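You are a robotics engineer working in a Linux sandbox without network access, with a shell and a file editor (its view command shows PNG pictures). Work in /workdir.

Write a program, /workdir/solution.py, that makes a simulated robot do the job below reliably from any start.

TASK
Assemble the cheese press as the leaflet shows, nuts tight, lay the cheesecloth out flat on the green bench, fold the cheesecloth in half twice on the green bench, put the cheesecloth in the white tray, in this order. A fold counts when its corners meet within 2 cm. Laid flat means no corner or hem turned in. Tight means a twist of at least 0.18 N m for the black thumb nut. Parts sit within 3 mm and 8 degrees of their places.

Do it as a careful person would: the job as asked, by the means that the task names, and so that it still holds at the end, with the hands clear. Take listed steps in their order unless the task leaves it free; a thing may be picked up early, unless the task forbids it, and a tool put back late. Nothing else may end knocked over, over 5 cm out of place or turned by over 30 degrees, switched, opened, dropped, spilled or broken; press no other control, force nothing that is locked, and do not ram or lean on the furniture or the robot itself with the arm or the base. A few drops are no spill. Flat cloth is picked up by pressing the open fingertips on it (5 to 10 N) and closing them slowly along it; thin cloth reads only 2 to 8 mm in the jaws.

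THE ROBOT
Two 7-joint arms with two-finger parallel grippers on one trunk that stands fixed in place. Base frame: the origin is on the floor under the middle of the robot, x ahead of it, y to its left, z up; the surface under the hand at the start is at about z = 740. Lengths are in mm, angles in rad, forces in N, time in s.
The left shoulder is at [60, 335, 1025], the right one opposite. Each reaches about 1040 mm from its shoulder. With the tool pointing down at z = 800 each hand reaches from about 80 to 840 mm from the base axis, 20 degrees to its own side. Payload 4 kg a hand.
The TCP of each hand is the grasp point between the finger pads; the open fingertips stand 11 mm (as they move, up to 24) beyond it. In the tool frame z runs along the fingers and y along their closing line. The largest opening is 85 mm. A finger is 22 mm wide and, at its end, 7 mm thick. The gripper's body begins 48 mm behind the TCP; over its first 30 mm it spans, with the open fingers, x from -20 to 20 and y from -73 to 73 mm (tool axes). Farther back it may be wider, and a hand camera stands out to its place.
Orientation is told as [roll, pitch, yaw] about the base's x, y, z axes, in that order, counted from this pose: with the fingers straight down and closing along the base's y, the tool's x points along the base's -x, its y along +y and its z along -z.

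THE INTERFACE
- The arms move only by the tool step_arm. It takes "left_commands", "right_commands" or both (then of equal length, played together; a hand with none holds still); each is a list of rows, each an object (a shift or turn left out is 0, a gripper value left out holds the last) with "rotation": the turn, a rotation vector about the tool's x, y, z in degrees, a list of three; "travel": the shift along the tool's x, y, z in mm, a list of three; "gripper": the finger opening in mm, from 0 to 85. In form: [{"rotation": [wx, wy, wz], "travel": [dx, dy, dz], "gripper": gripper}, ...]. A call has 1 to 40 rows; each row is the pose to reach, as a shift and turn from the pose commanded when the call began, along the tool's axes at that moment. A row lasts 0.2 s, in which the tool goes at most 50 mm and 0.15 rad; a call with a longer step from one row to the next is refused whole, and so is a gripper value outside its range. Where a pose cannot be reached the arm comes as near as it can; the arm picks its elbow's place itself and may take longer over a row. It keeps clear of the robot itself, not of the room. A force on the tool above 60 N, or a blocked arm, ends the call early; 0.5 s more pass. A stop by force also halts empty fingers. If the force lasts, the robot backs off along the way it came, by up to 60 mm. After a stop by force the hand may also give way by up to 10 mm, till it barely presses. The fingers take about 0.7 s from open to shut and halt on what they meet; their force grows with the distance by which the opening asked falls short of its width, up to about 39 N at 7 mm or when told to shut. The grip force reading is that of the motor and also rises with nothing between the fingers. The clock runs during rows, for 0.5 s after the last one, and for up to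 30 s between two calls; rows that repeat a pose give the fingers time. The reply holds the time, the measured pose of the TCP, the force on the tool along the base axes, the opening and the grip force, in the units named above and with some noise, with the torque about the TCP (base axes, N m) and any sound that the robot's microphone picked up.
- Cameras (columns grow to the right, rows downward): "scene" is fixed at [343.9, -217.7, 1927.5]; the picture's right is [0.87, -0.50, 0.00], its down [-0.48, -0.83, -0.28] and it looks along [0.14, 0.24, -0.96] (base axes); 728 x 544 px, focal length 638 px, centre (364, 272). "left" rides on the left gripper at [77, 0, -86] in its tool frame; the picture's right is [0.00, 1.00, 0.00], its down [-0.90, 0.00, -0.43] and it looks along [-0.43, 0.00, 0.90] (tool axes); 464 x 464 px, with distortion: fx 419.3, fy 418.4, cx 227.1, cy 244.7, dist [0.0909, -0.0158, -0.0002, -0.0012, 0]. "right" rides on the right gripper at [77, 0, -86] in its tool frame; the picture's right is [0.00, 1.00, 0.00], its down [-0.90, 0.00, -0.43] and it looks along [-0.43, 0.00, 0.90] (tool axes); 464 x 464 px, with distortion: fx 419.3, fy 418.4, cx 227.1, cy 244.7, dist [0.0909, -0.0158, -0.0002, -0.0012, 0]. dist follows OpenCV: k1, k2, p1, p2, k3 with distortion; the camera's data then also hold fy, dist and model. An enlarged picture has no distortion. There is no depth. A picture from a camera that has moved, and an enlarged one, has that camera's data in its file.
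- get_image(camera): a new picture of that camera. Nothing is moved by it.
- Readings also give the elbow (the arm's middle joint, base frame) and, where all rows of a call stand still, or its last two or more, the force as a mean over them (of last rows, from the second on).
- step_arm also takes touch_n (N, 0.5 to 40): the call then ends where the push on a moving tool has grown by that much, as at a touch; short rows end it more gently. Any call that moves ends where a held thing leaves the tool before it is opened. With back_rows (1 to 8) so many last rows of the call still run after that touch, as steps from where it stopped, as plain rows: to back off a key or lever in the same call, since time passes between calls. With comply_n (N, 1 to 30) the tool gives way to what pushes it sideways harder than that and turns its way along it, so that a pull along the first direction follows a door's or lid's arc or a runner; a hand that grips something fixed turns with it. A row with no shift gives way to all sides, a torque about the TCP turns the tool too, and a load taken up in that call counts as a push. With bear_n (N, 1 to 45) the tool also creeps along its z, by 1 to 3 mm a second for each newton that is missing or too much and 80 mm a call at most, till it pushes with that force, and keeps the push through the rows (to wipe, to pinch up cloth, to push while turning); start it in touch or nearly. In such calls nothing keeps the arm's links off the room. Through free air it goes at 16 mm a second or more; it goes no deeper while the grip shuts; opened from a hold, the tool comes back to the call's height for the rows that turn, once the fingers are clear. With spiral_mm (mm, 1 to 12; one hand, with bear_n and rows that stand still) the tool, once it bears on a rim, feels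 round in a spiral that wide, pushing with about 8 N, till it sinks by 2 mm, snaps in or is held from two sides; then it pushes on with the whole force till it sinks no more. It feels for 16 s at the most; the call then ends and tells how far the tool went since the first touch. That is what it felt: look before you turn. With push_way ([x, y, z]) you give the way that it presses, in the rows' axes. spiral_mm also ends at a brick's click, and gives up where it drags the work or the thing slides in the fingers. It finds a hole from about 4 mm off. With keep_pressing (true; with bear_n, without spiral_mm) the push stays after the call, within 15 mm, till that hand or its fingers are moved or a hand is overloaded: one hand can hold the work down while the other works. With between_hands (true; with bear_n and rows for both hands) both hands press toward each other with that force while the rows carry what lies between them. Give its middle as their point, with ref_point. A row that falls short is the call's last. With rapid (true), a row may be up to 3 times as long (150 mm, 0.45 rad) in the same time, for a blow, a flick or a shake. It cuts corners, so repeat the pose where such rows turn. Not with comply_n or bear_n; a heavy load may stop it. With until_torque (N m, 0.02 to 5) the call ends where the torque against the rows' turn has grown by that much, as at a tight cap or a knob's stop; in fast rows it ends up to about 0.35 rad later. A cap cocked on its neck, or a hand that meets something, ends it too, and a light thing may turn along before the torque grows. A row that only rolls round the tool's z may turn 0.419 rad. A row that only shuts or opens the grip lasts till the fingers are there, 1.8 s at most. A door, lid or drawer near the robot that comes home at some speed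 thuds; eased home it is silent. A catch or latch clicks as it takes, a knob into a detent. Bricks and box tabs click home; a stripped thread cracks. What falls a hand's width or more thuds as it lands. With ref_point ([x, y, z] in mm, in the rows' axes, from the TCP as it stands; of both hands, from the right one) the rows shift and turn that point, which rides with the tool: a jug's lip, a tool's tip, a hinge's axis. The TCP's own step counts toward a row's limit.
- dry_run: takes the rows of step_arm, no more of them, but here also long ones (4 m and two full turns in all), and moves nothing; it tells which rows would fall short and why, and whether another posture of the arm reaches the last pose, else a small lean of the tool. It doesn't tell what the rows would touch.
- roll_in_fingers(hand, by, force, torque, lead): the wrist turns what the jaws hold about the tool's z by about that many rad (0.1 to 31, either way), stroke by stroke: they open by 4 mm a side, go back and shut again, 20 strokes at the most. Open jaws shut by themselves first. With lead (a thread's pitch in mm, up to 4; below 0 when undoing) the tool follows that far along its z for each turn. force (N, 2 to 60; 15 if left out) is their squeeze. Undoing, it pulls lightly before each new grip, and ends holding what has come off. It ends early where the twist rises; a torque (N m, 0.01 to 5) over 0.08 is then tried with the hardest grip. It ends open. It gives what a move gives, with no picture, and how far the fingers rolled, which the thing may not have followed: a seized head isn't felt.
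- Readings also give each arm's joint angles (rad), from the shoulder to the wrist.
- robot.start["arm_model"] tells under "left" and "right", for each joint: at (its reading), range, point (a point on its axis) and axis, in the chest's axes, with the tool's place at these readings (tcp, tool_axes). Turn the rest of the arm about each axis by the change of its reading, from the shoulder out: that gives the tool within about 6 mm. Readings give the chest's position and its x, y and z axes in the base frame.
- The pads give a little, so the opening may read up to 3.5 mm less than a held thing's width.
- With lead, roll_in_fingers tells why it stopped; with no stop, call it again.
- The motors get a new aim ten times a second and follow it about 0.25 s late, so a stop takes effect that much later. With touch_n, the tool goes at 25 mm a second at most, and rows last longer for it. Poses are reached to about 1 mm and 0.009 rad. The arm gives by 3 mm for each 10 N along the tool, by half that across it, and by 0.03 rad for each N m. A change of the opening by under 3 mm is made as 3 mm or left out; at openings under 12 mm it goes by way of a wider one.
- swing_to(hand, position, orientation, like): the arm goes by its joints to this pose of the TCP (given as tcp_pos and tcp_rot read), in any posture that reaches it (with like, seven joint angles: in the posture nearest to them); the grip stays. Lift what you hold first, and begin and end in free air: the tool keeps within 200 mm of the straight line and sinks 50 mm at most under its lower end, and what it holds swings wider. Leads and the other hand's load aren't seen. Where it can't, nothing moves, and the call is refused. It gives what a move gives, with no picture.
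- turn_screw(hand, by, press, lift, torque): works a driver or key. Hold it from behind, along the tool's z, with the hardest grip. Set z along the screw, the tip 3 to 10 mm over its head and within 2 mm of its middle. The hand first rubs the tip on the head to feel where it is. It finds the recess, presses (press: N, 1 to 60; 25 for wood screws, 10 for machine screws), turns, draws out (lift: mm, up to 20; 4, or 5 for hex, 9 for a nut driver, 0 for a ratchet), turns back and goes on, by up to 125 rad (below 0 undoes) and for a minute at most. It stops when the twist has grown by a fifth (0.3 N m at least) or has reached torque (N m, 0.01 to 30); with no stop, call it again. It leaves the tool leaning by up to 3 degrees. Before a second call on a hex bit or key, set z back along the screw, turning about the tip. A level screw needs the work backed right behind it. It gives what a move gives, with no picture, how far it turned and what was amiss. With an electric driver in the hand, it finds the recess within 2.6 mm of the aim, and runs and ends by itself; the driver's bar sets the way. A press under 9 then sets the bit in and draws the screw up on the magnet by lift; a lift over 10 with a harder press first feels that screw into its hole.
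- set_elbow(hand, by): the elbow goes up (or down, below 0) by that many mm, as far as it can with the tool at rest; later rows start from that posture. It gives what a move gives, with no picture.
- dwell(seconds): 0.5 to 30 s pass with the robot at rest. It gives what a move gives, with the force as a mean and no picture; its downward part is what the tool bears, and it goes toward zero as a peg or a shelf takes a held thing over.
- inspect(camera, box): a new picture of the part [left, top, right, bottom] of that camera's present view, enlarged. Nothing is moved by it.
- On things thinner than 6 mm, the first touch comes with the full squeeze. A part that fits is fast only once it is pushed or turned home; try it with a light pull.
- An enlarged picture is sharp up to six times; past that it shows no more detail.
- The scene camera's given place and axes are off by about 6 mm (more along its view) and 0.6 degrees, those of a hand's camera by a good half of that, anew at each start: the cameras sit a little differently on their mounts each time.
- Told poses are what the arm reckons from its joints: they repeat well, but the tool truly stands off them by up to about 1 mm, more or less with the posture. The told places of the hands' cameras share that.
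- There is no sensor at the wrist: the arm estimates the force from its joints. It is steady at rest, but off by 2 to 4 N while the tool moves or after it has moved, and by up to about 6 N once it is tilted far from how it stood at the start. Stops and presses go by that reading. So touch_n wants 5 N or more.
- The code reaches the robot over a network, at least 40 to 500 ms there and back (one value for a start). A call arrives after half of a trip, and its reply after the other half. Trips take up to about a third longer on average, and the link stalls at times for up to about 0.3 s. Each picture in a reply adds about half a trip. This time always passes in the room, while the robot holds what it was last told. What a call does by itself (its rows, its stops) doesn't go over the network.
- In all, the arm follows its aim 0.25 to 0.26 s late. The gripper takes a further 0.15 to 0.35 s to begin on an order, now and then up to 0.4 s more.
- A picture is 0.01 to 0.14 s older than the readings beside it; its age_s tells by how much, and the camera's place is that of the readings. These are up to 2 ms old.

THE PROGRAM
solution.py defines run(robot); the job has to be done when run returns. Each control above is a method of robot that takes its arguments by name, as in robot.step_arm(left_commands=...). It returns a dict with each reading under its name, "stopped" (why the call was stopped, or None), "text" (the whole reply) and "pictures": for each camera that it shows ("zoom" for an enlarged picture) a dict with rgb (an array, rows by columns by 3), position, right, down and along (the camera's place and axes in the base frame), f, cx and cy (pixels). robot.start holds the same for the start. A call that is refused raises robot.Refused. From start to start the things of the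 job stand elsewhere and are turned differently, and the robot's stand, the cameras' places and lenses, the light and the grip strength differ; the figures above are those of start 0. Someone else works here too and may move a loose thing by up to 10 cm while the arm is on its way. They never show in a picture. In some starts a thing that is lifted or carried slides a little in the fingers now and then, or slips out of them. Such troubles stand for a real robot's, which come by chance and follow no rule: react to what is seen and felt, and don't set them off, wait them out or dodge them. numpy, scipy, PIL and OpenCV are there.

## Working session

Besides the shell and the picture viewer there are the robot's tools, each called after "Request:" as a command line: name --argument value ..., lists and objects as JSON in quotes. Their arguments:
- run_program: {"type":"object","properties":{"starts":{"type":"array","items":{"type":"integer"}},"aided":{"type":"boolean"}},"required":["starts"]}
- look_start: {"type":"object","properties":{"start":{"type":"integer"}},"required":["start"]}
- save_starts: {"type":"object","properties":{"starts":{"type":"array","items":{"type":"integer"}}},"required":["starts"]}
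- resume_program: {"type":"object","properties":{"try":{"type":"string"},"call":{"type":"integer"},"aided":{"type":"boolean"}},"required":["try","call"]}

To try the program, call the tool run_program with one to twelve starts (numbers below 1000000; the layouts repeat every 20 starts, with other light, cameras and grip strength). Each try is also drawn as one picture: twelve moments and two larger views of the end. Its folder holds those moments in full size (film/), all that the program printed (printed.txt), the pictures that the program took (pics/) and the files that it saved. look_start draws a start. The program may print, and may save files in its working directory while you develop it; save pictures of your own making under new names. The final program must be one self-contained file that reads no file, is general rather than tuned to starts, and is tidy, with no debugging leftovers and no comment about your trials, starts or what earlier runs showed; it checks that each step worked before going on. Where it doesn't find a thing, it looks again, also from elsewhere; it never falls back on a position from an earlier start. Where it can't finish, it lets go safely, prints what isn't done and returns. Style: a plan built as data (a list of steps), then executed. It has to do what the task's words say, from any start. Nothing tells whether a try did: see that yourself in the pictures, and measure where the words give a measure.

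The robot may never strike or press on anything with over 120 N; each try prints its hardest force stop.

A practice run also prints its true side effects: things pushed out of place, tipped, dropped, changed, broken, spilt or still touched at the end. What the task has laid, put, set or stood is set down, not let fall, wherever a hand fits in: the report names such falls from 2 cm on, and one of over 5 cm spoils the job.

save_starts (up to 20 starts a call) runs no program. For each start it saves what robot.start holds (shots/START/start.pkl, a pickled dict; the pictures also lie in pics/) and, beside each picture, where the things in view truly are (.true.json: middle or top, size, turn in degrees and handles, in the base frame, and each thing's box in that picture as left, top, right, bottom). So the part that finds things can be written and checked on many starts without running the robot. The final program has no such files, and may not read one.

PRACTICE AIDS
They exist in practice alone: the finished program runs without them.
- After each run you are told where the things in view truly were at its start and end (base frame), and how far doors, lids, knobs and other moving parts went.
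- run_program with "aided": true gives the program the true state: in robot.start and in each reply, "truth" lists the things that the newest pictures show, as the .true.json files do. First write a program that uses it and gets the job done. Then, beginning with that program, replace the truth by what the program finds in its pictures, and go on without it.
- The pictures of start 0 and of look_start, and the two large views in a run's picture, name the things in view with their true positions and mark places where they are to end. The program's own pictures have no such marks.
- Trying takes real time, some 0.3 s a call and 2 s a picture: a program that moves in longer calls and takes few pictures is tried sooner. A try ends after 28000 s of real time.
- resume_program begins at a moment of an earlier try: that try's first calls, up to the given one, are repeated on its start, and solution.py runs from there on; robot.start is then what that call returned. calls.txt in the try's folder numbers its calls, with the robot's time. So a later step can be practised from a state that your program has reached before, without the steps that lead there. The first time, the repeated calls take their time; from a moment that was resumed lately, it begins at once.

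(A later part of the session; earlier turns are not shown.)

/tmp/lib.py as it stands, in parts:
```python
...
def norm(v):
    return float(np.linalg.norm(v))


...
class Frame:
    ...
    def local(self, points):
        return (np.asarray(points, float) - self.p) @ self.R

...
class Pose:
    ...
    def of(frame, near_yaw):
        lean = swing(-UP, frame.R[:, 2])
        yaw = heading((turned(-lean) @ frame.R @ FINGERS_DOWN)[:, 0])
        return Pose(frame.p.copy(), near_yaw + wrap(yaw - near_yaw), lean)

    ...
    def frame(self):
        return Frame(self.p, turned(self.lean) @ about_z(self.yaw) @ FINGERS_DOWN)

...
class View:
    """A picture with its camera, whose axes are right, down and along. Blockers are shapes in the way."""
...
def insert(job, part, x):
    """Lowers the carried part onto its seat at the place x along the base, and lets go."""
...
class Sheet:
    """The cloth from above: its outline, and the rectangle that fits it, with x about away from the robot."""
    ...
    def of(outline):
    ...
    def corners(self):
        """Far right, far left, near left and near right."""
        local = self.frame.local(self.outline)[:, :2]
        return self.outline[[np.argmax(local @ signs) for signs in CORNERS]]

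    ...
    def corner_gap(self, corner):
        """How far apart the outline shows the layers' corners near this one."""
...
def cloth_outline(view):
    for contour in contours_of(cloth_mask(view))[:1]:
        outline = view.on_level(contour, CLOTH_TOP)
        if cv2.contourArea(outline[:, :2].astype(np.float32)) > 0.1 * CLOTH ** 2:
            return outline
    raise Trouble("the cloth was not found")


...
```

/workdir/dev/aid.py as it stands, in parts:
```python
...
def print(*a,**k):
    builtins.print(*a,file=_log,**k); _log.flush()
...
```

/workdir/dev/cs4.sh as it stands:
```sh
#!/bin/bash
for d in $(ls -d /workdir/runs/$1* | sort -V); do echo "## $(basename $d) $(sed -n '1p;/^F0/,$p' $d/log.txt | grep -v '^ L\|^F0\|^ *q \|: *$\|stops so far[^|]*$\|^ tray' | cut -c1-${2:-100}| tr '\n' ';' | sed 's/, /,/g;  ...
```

View /workdir/v/a.png

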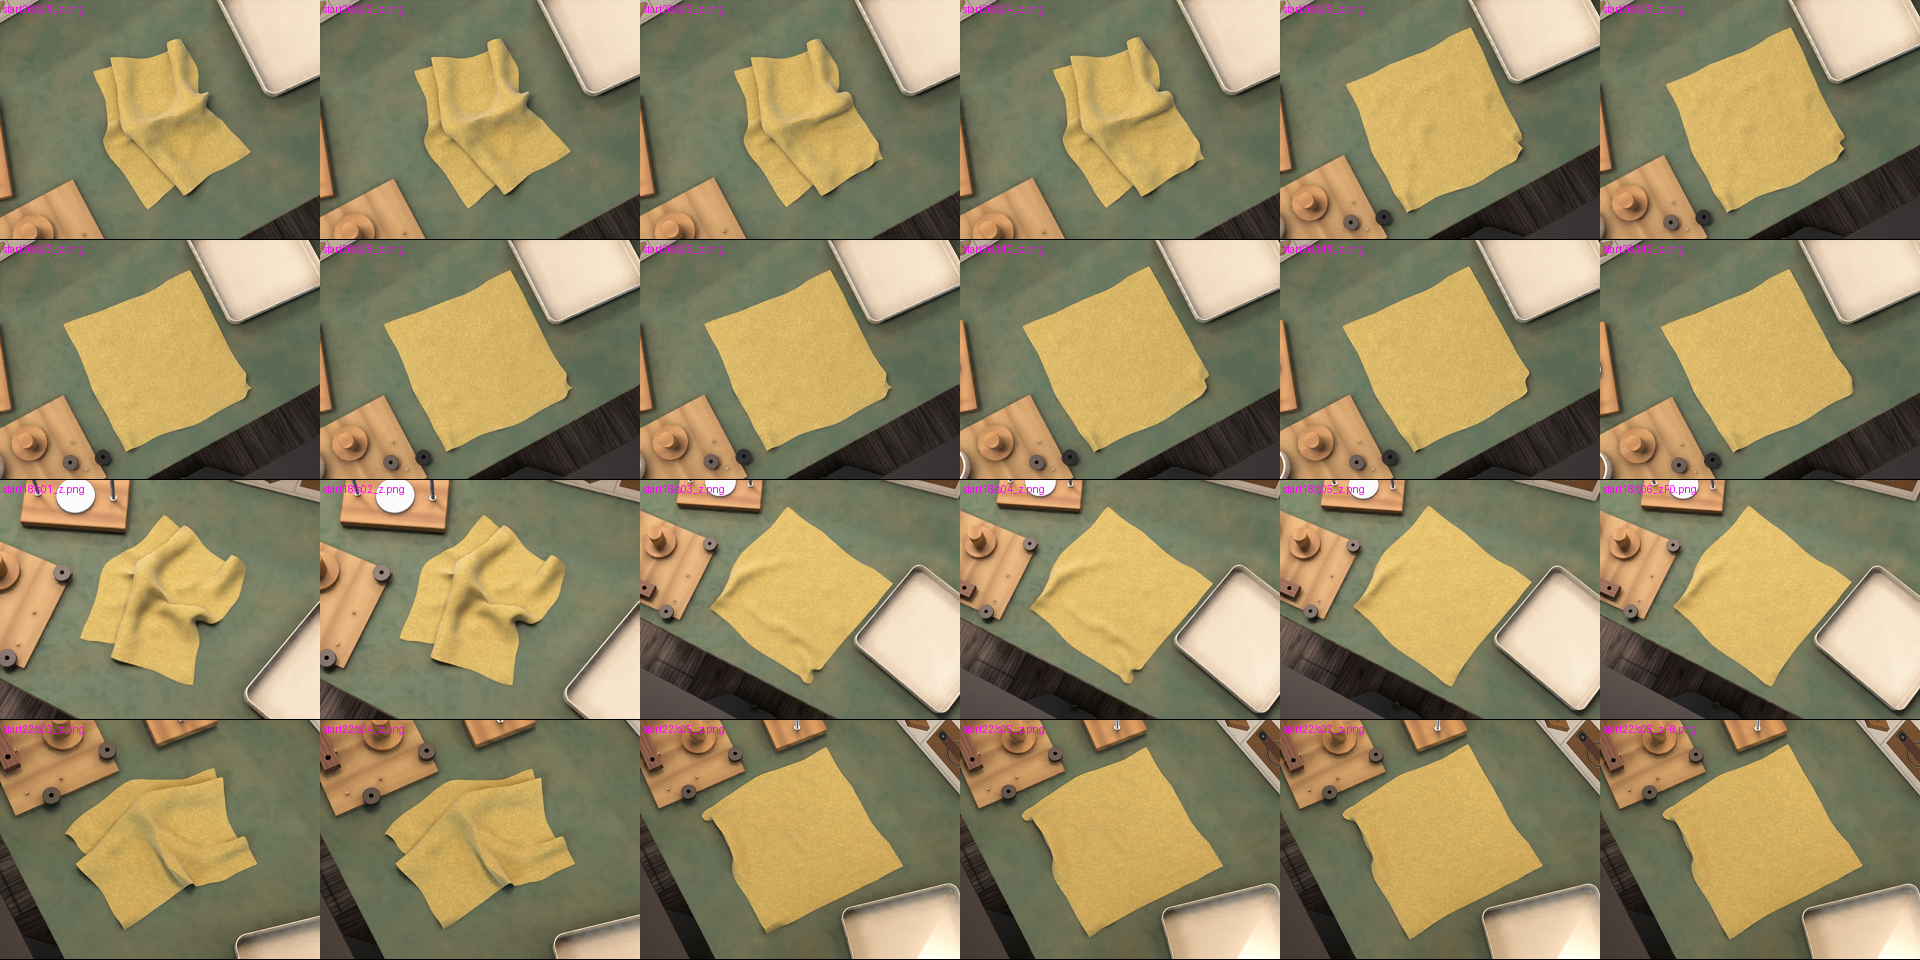

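```bash
cd /workdir && cat > /tmp/t2.py <<'E'
import sys,glob,pickle,re
sys.path.insert(0,'/tmp')
from lib import *
np.set_printoptions(precision=0,suppress=True,linewidth=200)
for run in range(67,74):
  for d in sorted(glob.glob(f'/workdir/runs/0{run}_start*')):
    fs=sorted(glob.glob(d+'/s*_zF0.pkl'))
    if not fs: continue
    pic,mount,K=pickle.load(open(fs[-1],'rb'))
    s=Sheet.of(cloth_outline(View(pic,mount))); C=s.corners
    L=s.frame.local(s.outline)[:,:2]
    edge=[norm(C[i]-C[(i+1)%4]) for i in range(4)]
    dent=(s.size/2-np.abs(L)).min(axis=1).max()
    m=re.findall(r'^F1 .*miss (.*) gap',open(d+'/log.txt').read(),re.M)
    print(d[-11:],s.size,'diag %.0f %.0f'%(norm(C[0]-C[2]),norm(C[1]-C[3])),np.array(edge),'dent %.0f'%dent,'area %.0f'%math.sqrt(cv2.contourArea(L.astype(np.float32))),m[-1].replace(', ',',') if m else '')
E
python3 /tmp/t2.py
```

```text
067_start18 [310. 309.] diag 429 439 [308. 314. 296. 310.] dent 12 area 309 [2,0,-2] [1,2,0]
067_start19 [309. 309.] diag 436 440 [311. 311. 304. 313.] dent 8 area 309 [2,-4,0] [-2,-2,0]
067_start22 [310. 310.] diag 432 443 [311. 314. 306. 308.] dent 10 area 310 [1,-1,-1] [0,0,0]
067_start25 [309. 309.] diag 433 444 [310. 316. 307. 308.] dent 8 area 310 [62,-22,-3] [4,-24,1]
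067_start26 [312. 312.] diag 434 444 [311. 316. 303. 312.] dent 10 area 312 [2,-3,-1] [-2,-3,0]
067_start32 [309. 310.] diag 439 443 [314. 316. 306. 313.] dent 10 area 310 [-1,-2,-1] [2,3,0]
067_start73 [310. 309.] diag 435 441 [308. 313. 308. 309.] dent 6 area 310 [1,-2,-2] [-1,0,-1]
068_start21 [311. 311.] diag 437 446 [312. 318. 308. 312.] dent 8 area 312 [2,-2,-1] [1,2,0]
068_start23 [314. 310.] diag 438 446 [316. 316. 309. 310.] dent 9 area 312 [-1,3,0] [3,1,-1]
068_start24 [314. 314.] diag 439 447 [314. 318. 308. 312.] dent 10 area 314 [2,-4,-2] [1,-5,0]
068_start27 [313. 310.] diag 437 445 [314. 315. 310. 310.] dent 8 area 312 [3,-3,0] [-1,-2,-1]
068_start28 [314. 310.] diag 439 447 [313. 315. 311. 313.] dent 8 area 313 [0,0,-3] [1,-3,-1]
068_start29 [310. 311.] diag 437 440 [311. 310. 306. 313.] dent 8 area 311 [0,0,-3] [2,-2,-1]
069_start21 [311. 311.] diag 435 446 [314. 317. 307. 309.] dent 10 area 312 [3,-4,-2] [-10,-1,1]
069_start23 [314. 310.] diag 437 443 [314. 317. 307. 307.] dent 10 area 312 [-3,1,-1] [2,-1,-1]
069_start24 [314. 314.] diag 439 447 [313. 318. 310. 312.] dent 9 area 314 [2,-2,-2] [-2,-3,0]
069_start27 [313. 311.] diag 439 443 [311. 317. 313. 307.] dent 7 area 312 [7,-23,-1] [-3,-5,-1]
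069_start28 [314. 310.] diag 437 447 [311. 315. 312. 313.] dent 6 area 312 [3,0,-2] [-2,-1,-1]
069_start29 [311. 311.] diag 434 446 [311. 315. 307. 310.] dent 11 area 311 [2,-2,-1] [-2,-2,0]
069_start41 [314. 310.] diag 434 447 [313. 318. 305. 309.] dent 9 area 312 [-3,1,0] [1,5,-1]
070_start21 [310. 310.] diag 433 445 [310. 318. 307. 308.] dent 8 area 311 [-3,1,-8] [1,3,-1]
070_start24 [314. 315.] diag 438 449 [313. 318. 311. 313.] dent 9 area 315 [2,-2,-2] [-2,-4,0]
070_start28 [314. 309.] diag 439 446 [311. 316. 309. 314.] dent 8 area 312 [4,0,-2] [9,4,-1]
070_start29 [312. 312.] diag 437 445 [312. 317. 308. 309.] dent 10 area 312 [4,2,-1] [14,4,0]
070_start48 [311. 313.] diag 435 445 [310. 317. 304. 314.] dent 10 area 312 [2,-3,-1] [-9,4,0]
070_start49 [320. 317.] diag 446 452 [317. 319. 317. 317.] dent 6 area 319 [-16,-11,-1] [-32,-13,1]
071_start18 [313. 310.] diag 437 440 [310. 314. 306. 309.] dent 7 area 312 [0,0,-3] [-1,-5,-1]
071_start19 [311. 310.] diag 439 443 [316. 315. 305. 312.] dent 9 area 311 [1,-3,-1] [15,1,0]
071_start22 [314. 312.] diag 437 445 [313. 313. 309. 312.] dent 8 area 313 [1,-2,0] [1,1,-3]
071_start25 [312. 311.] diag 434 443 [311. 316. 300. 313.] dent 13 area 312 [1,-4,-2] [2,-6,1]
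071_start26 [314. 313.] diag 437 447 [312. 319. 306. 312.] dent 9 area 313 [3,1,-3] [1,0,0]
071_start32 [309. 310.] diag 439 440 [310. 313. 303. 316.] dent 10 area 310 [2,-9,-2] [-9,-3,1]
071_start73 [311. 310.] diag 430 439 [309. 310. 296. 314.] dent 14 area 310 [4,-3,-3] [8,-2,-1]
072_start18 [308. 308.] diag 436 428 [307. 312. 297. 305.] dent 7 area 308 [1,-9,0] [10,-13,1]
072_start19 [311. 309.] diag 438 446 [314. 316. 308. 312.] dent 7 area 311 [12,-21,0] [2,-6,-2]
072_start22 [314. 313.] diag 435 446 [315. 315. 305. 312.] dent 13 area 314 
072_start25 [312. 310.] diag 433 444 [311. 314. 304. 311.] dent 11 area 311 [4,-1,0] [5,-6,-2]
072_start26 [311. 315.] diag 436 446 [311. 313. 313. 311.] dent 9 area 313 [-1,-2,0] [11,-5,0]
072_start32 [312. 311.] diag 440 443 [316. 315. 304. 314.] dent 9 area 312 [5,-2,0] [0,-3,0]
072_start73 [311. 311.] diag 439 441 [310. 313. 307. 314.] dent 6 area 311 [-5,-4,1] [4,-8,1]
073_start18 [310. 298.] diag 415 434 [304. 310. 280. 307.] dent 19 area 304 [-66,-17,-3] [-31,-27,0]
073_start19 [312. 311.] diag 439 446 [314. 315. 309. 314.] dent 9 area 312 [-1,-10,0] [24,-11,-7]
073_start22 [305. 313.] diag 432 445 [314. 313. 303. 311.] dent 13 area 309 [1,16,-8] [-31,18,-4]
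073_start25 [314. 311.] diag 437 443 [311. 315. 304. 314.] dent 10 area 312 [-2,-2,1] [1,-7,-1]
073_start32 [309. 311.] diag 437 442 [309. 313. 304. 317.] dent 12 area 311 [1,-7,1] [6,-4,-1]
073_start73 [312. 311.] diag 437 441 [310. 313. 307. 312.] dent 8 area 312 [-42,-23,-6] [6,-36,-9]
```

```bash
cd /workdir && f(){ sed -n '/^def cloth_mask/,/^def fold_again/p' $1 | sed -n '1,/^def fold_again/p'; }; diff <(f runs/068_start21/solution.py) <(f runs/069_start21/solution.py) | head -70; echo ======; diff <(f runs/069_start21/solution.py) <(f runs/071_start18/solution.py) | head -70; echo =====; diff <(sed -n '/^def run(/,$p' runs/068_start21/solution.py) <(sed -n '/^def run(/,$p' runs/069_start21/solution.py) | cut -c1-160 | head -50
```

```text
======
=====
136,137c136
< KEEP={}
< def fold_again(job,opening=50,force=10,inset=16,pre=36,gap=22,drop=14,inb=12,tilt=0.0,e=None,one=False,stand=False,push=26):
---
> def fold_again(job,opening=48,force=10,inset=16,sp=0.0,h=0,reopen=0,low=1.5,e=0,first=False,drag=0,push=20):
139d137
<     e=0.6*min(drop,22) if e is None else e
141,144c139,145
<     def both(z,x=0,lower=0,inboard=0,tl=0,sr=0,roll=0,back=0):
<         P={'left':nip('left',x,59,z,0.1+tl),'right':nip('right',x-back,-59+inboard,z-lower,sr)}
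<         return posed({h:P[h] for h in hands},roll=-0.55*roll)
<     hands=HANDS
---
>     def line(x,z,r=0,e=e):
>         return posed({'left':nip('left',x,yl+2,z,0.1),'right':nip('right',x-e*r,-59,z-e*(1-r),sp)},roll=-0.55*r)
>     def gather(hand,ref,wide):
>         def pose(gap): return ref.shifted(UP*(fingertip(gap)-TIP))
>         arms.move(hand,pose(wide),speed=60,rest=1); probe(job,'open')
>         gaps=[*np.linspace(wide,14,math.ceil((wide-14)/7)+1)[1:],14,0,0,0,0]
>         arms.play({hand:[pose(g+4) for g in gaps]},gaps)
148,158c149,157
<     m=Frame(at_height(strip.frame.place(vec(hem+inset+57,0,0)),BENCH+2),about_z(strip.frame.yaw-PI/2))
<     pinch(job,{'left':nip('left',0,57,0,0.1),'right':nip('right',0,-57,0,0)},opening,force,14)
<     hang,end=164-opening/2,50
<     H=hang+90
<     carry(job,both(30),both(H),speed=120,rest=2)
<     check_holding(job); probe(job,'hang'); print('  H',H)
<     if pre or tilt: carry(job,both(H,lower=pre,inboard=min(inb,pre/3),tl=tilt,sr=0.15*(pre>0)),speed=80,rest=1); probe(job,'pre')
<     arms.play({'right':[arms.aim['right']]*4},[14,gap,gap,gap]); probe(job,'free')
<     if one:
<         arms.move('right',arms.aim['right'].shifted(UP*60),arms.aim['right'].shifted(UP*90-m.R[:,1]*60),speed=100); job.pinched_at.pop('right'); hands=('left'
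<         def line(x,z,r=0): return both(z,x,tl=tilt*(1-r),roll=r*(not stand))
---
>     m=Frame(at_height(strip.frame.place(vec(hem+inset+57,0,0)),BENCH+2),about_z(strip.frame.yaw-PI/2)); yl=57+16-inset
>     P={'left':nip('left',0,yl,0,0.1),'right':nip('right',0,-57,0,sp)}
>     if drag:
>         press_at(job,{'right':nip('right',0,-57-inset+16,0,0).opened('right',50)},50,5)
>         arms.play({'right':[arms.aim['right'].shifted(m.R[:,1]*d) for d in (*np.linspace(4,drag,4),drag)]},bear_n=5); lift_off(job,['right'],25); probe(job,'o
>     if first:
>         come_over(job,posed(P),opening)
>         pinch(job,{'left':P['left']},opening,force,14); arms.move('left',arms.aim['left'].shifted(UP*h),speed=60)
>         arms.grip('right',reopen); gather('right',nip('right',0,-57,3,sp).pose('right'),reopen); job.pinched_at['right']=arms.aim['right']
160,166c159,169
<         carry(job,both(H,lower=pre+drop,inboard=inb,tl=tilt,sr=0.15),speed=80,rest=1); probe(job,'deep')
<         arms.play({'right':[arms.aim['right']]*4},[14,0,0,0])
<         sep=math.hypot(116-inb,pre+drop-e)+2-114*0*tilt; ib=118-min(sep,118)
<         def line(x,z,r=0): return both(z,x,lower=e*(1-r),back=e*r*(not stand),inboard=ib,sr=0.05,roll=r*(not stand))
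<         carry(job,line(0,H),speed=80,rest=2); check_holding(job); probe(job,'level')
<     carry(job,line(end-hang-75,hang+55),speed=130,rest=2)
<     carry(job,line(end-hang-75,hang-2),line(end-hang-15,hang-25),line(end-45,40,0.7),line(end-12,13,1),line(end,9-3*stand,1),speed=120,rest=1)
```

```bash
cd /workdir && cat > /tmp/t3.py <<'E'
import sys,glob,pickle,re
sys.path.insert(0,'/tmp')
from lib import *
np.set_printoptions(precision=0,suppress=True,linewidth=200)
out=[]
for run in range(67,74):
  for d in sorted(glob.glob(f'/workdir/runs/0{run}_start*')):
    fs=sorted(glob.glob(d+'/s*_zF1.pkl'))
    if not fs: continue
    pic,mount,K=pickle.load(open(fs[-1],'rb'))
    s=Sheet.of(cloth_outline(View(pic,mount))); 
    L=s.frame.local(s.outline)[:,:2]*([1,1] if run>71 else [-1,1])
    ln=[np.ptp(L[(L[:,1]*sd>115),0]) for sd in(-1,1)]
    wd=np.ptp(L[L[:,0]>30,1]); ws=np.ptp(L[L[:,0]<-50,1])
    cs=s.corners[:2] if run>71 else s.corners[:1:-1]
    a,b=(K[0]-K[3])@s.frame.R,(K[1]-K[2])@s.frame.R
    out.append((max(norm(a[:2]),norm(b[:2])),d[-11:]+f' {a[:2]} {b[:2]} size {s.size} len {np.array(ln)} w {wd:.0f} ws {ws:.0f} gap {np.array([s.corner_gap(c) for c in cs])}'))
for m,t in sorted(out)[::1]: print('%.0f'%m,re.sub(r'\.|(?<=\[) +',"",t).replace('_start','/'))
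E
python3 /tmp/t3.py
```

```text
1 067/22 [1 -1] [0 0] size [155 317] len [158 161] w 316 ws 323 gap [0 0]
2 071/22 [1 -2] [1 1] size [156 317] len [159 161] w 315 ws 325 gap [0 0]
2 067/18 [2 -0] [1 2] size [157 314] len [159 160] w 314 ws 319 gap [0 0]
2 067/73 [1 -2] [-1  0] size [157 315] len [159 160] w 315 ws 320 gap [0 0]
3 068/29 [0 0] [2 -2] size [158 319] len [160 162] w 319 ws 325 gap [0 0]
3 068/21 [2 -2] [1 2] size [156 317] len [159 161] w 316 ws 321 gap [0 0]
3 069/29 [2 -2] [-2 -2] size [157 317] len [159 162] w 317 ws 322 gap [0 0]
3 069/28 [3 0] [-2 -1] size [156 317] len [160 155] w 319 ws 323 gap [0 0]
3 068/28 [0 0] [1 -3] size [156 318] len [159 162] w 319 ws 323 gap [0 0]
3 071/26 [3 1] [1 -0] size [157 317] len [160 161] w 318 ws 320 gap [0 0]
3 068/23 [-1  3] [3 1] size [156 318] len [159 162] w 319 ws 322 gap [0 0]
3 070/21 [-3  1] [1 3] size [157 315] len [158 160] w 317 ws 319 gap [0 0]
3 069/23 [-3  1] [2 -1] size [156 317] len [158 162] w 318 ws 322 gap [0 0]
4 067/26 [2 -3] [-2 -3] size [156 314] len [158 154] w 317 ws 313 gap [0 0]
4 069/24 [2 -2] [-2 -3] size [157 320] len [161 163] w 320 ws 323 gap [0 0]
4 067/32 [-1 -2] [2 3] size [157 317] len [159 161] w 318 ws 320 gap [0 0]
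4 068/27 [3 -3] [-1 -2] size [155 315] len [160 153] w 320 ws 314 gap [0 0]
4 067/19 [2 -4] [-2 -2] size [155 314] len [159 159] w 316 ws 318 gap [7 12]
4 070/24 [2 -2] [-2 -4] size [158 320] len [162 163] w 320 ws 324 gap [0 6]
5 068/24 [2 -4] [1 -5] size [157 321] len [161 164] w 322 ws 325 gap [0 0]
5 071/18 [0 0] [-1 -5] size [158 318] len [159 161] w 319 ws 322 gap [0 0]
5 069/41 [-3  1] [1 5] size [157 316] len [157 161] w 318 ws 320 gap [0 0]
5 072/32 [5 -2] [-0 -3] size [155 319] len [158 160] w 321 ws 322 gap [0 0]
6 071/25 [1 -4] [2 -6] size [154 317] len [159 146] w 317 ws 324 gap [0 0]
7 073/25 [-2 -2] [1 -7] size [156 320] len [159 160] w 322 ws 323 gap [0 0]
7 073/32 [1 -7] [6 -4] size [156 317] len [158 160] w 321 ws 322 gap [0 8]
8 072/25 [4 -1] [5 -6] size [156 318] len [158 157] w 319 ws 323 gap [0 7]
8 071/73 [4 -3] [8 -2] size [155 316] len [161 151] w 317 ws 316 gap [7 0]
9 072/73 [-5 -4] [4 -8] size [157 318] len [159 159] w 320 ws 323 gap [8 8]
9 071/32 [2 -9] [-9 -3] size [158 317] len [161 156] w 321 ws 320 gap [0 0]
9 070/28 [4 0] [9 4] size [156 316] len [160 160] w 318 ws 319 gap [0 0]
10 069/21 [3 -4] [-10  -1] size [157 317] len [160 156] w 320 ws 321 gap [8 0]
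10 070/48 [2 -3] [-9  4] size [150 308] len [161 146] w 318 ws 309 gap [0 0]
12 072/26 [-1 -2] [11 -5] size [156 321] len [158 158] w 321 ws 324 gap [0 13]
14 070/29 [4 2] [14  4] size [158 313] len [162 161] w 320 ws 313 gap [0 15]
15 071/19 [1 -3] [15  1] size [157 314] len [160 162] w 317 ws 315 gap [0 0]
16 072/18 [1 -9] [10 -13] size [155 319] len [157 155] w 321 ws 320 gap [0 16]
24 069/27 [7 -23] [-3 -5] size [155 318] len [152 161] w 321 ws 321 gap [25  7]
25 072/19 [12 -21] [2 -6] size [155 318] len [159 159] w 323 ws 318 gap [0 8]
26 073/19 [-1 -10] [24 -11] size [155 319] len [158 152] w 330 ws 315 gap [0 25]
34 070/49 [-16 -11] [-32 -13] size [159 328] len [159 179] w 334 ws 327 gap [0 35]
36 073/22 [1 16] [-31  18] size [162 318] len [157 174] w 330 ws 319 gap [0 0]
48 073/73 [-42 -23] [6 -36] size [133 197] len [163 154] w 323 ws 338 gap [49 38]
66 067/25 [62 -22] [4 -24] size [160 323] len [168 161] w 314 ws 330 gap [0 0]
68 073/18 [-66 -17] [-31 -27] size [179 321] len [190 174] w 316 ws 326 gap [0 0]
```

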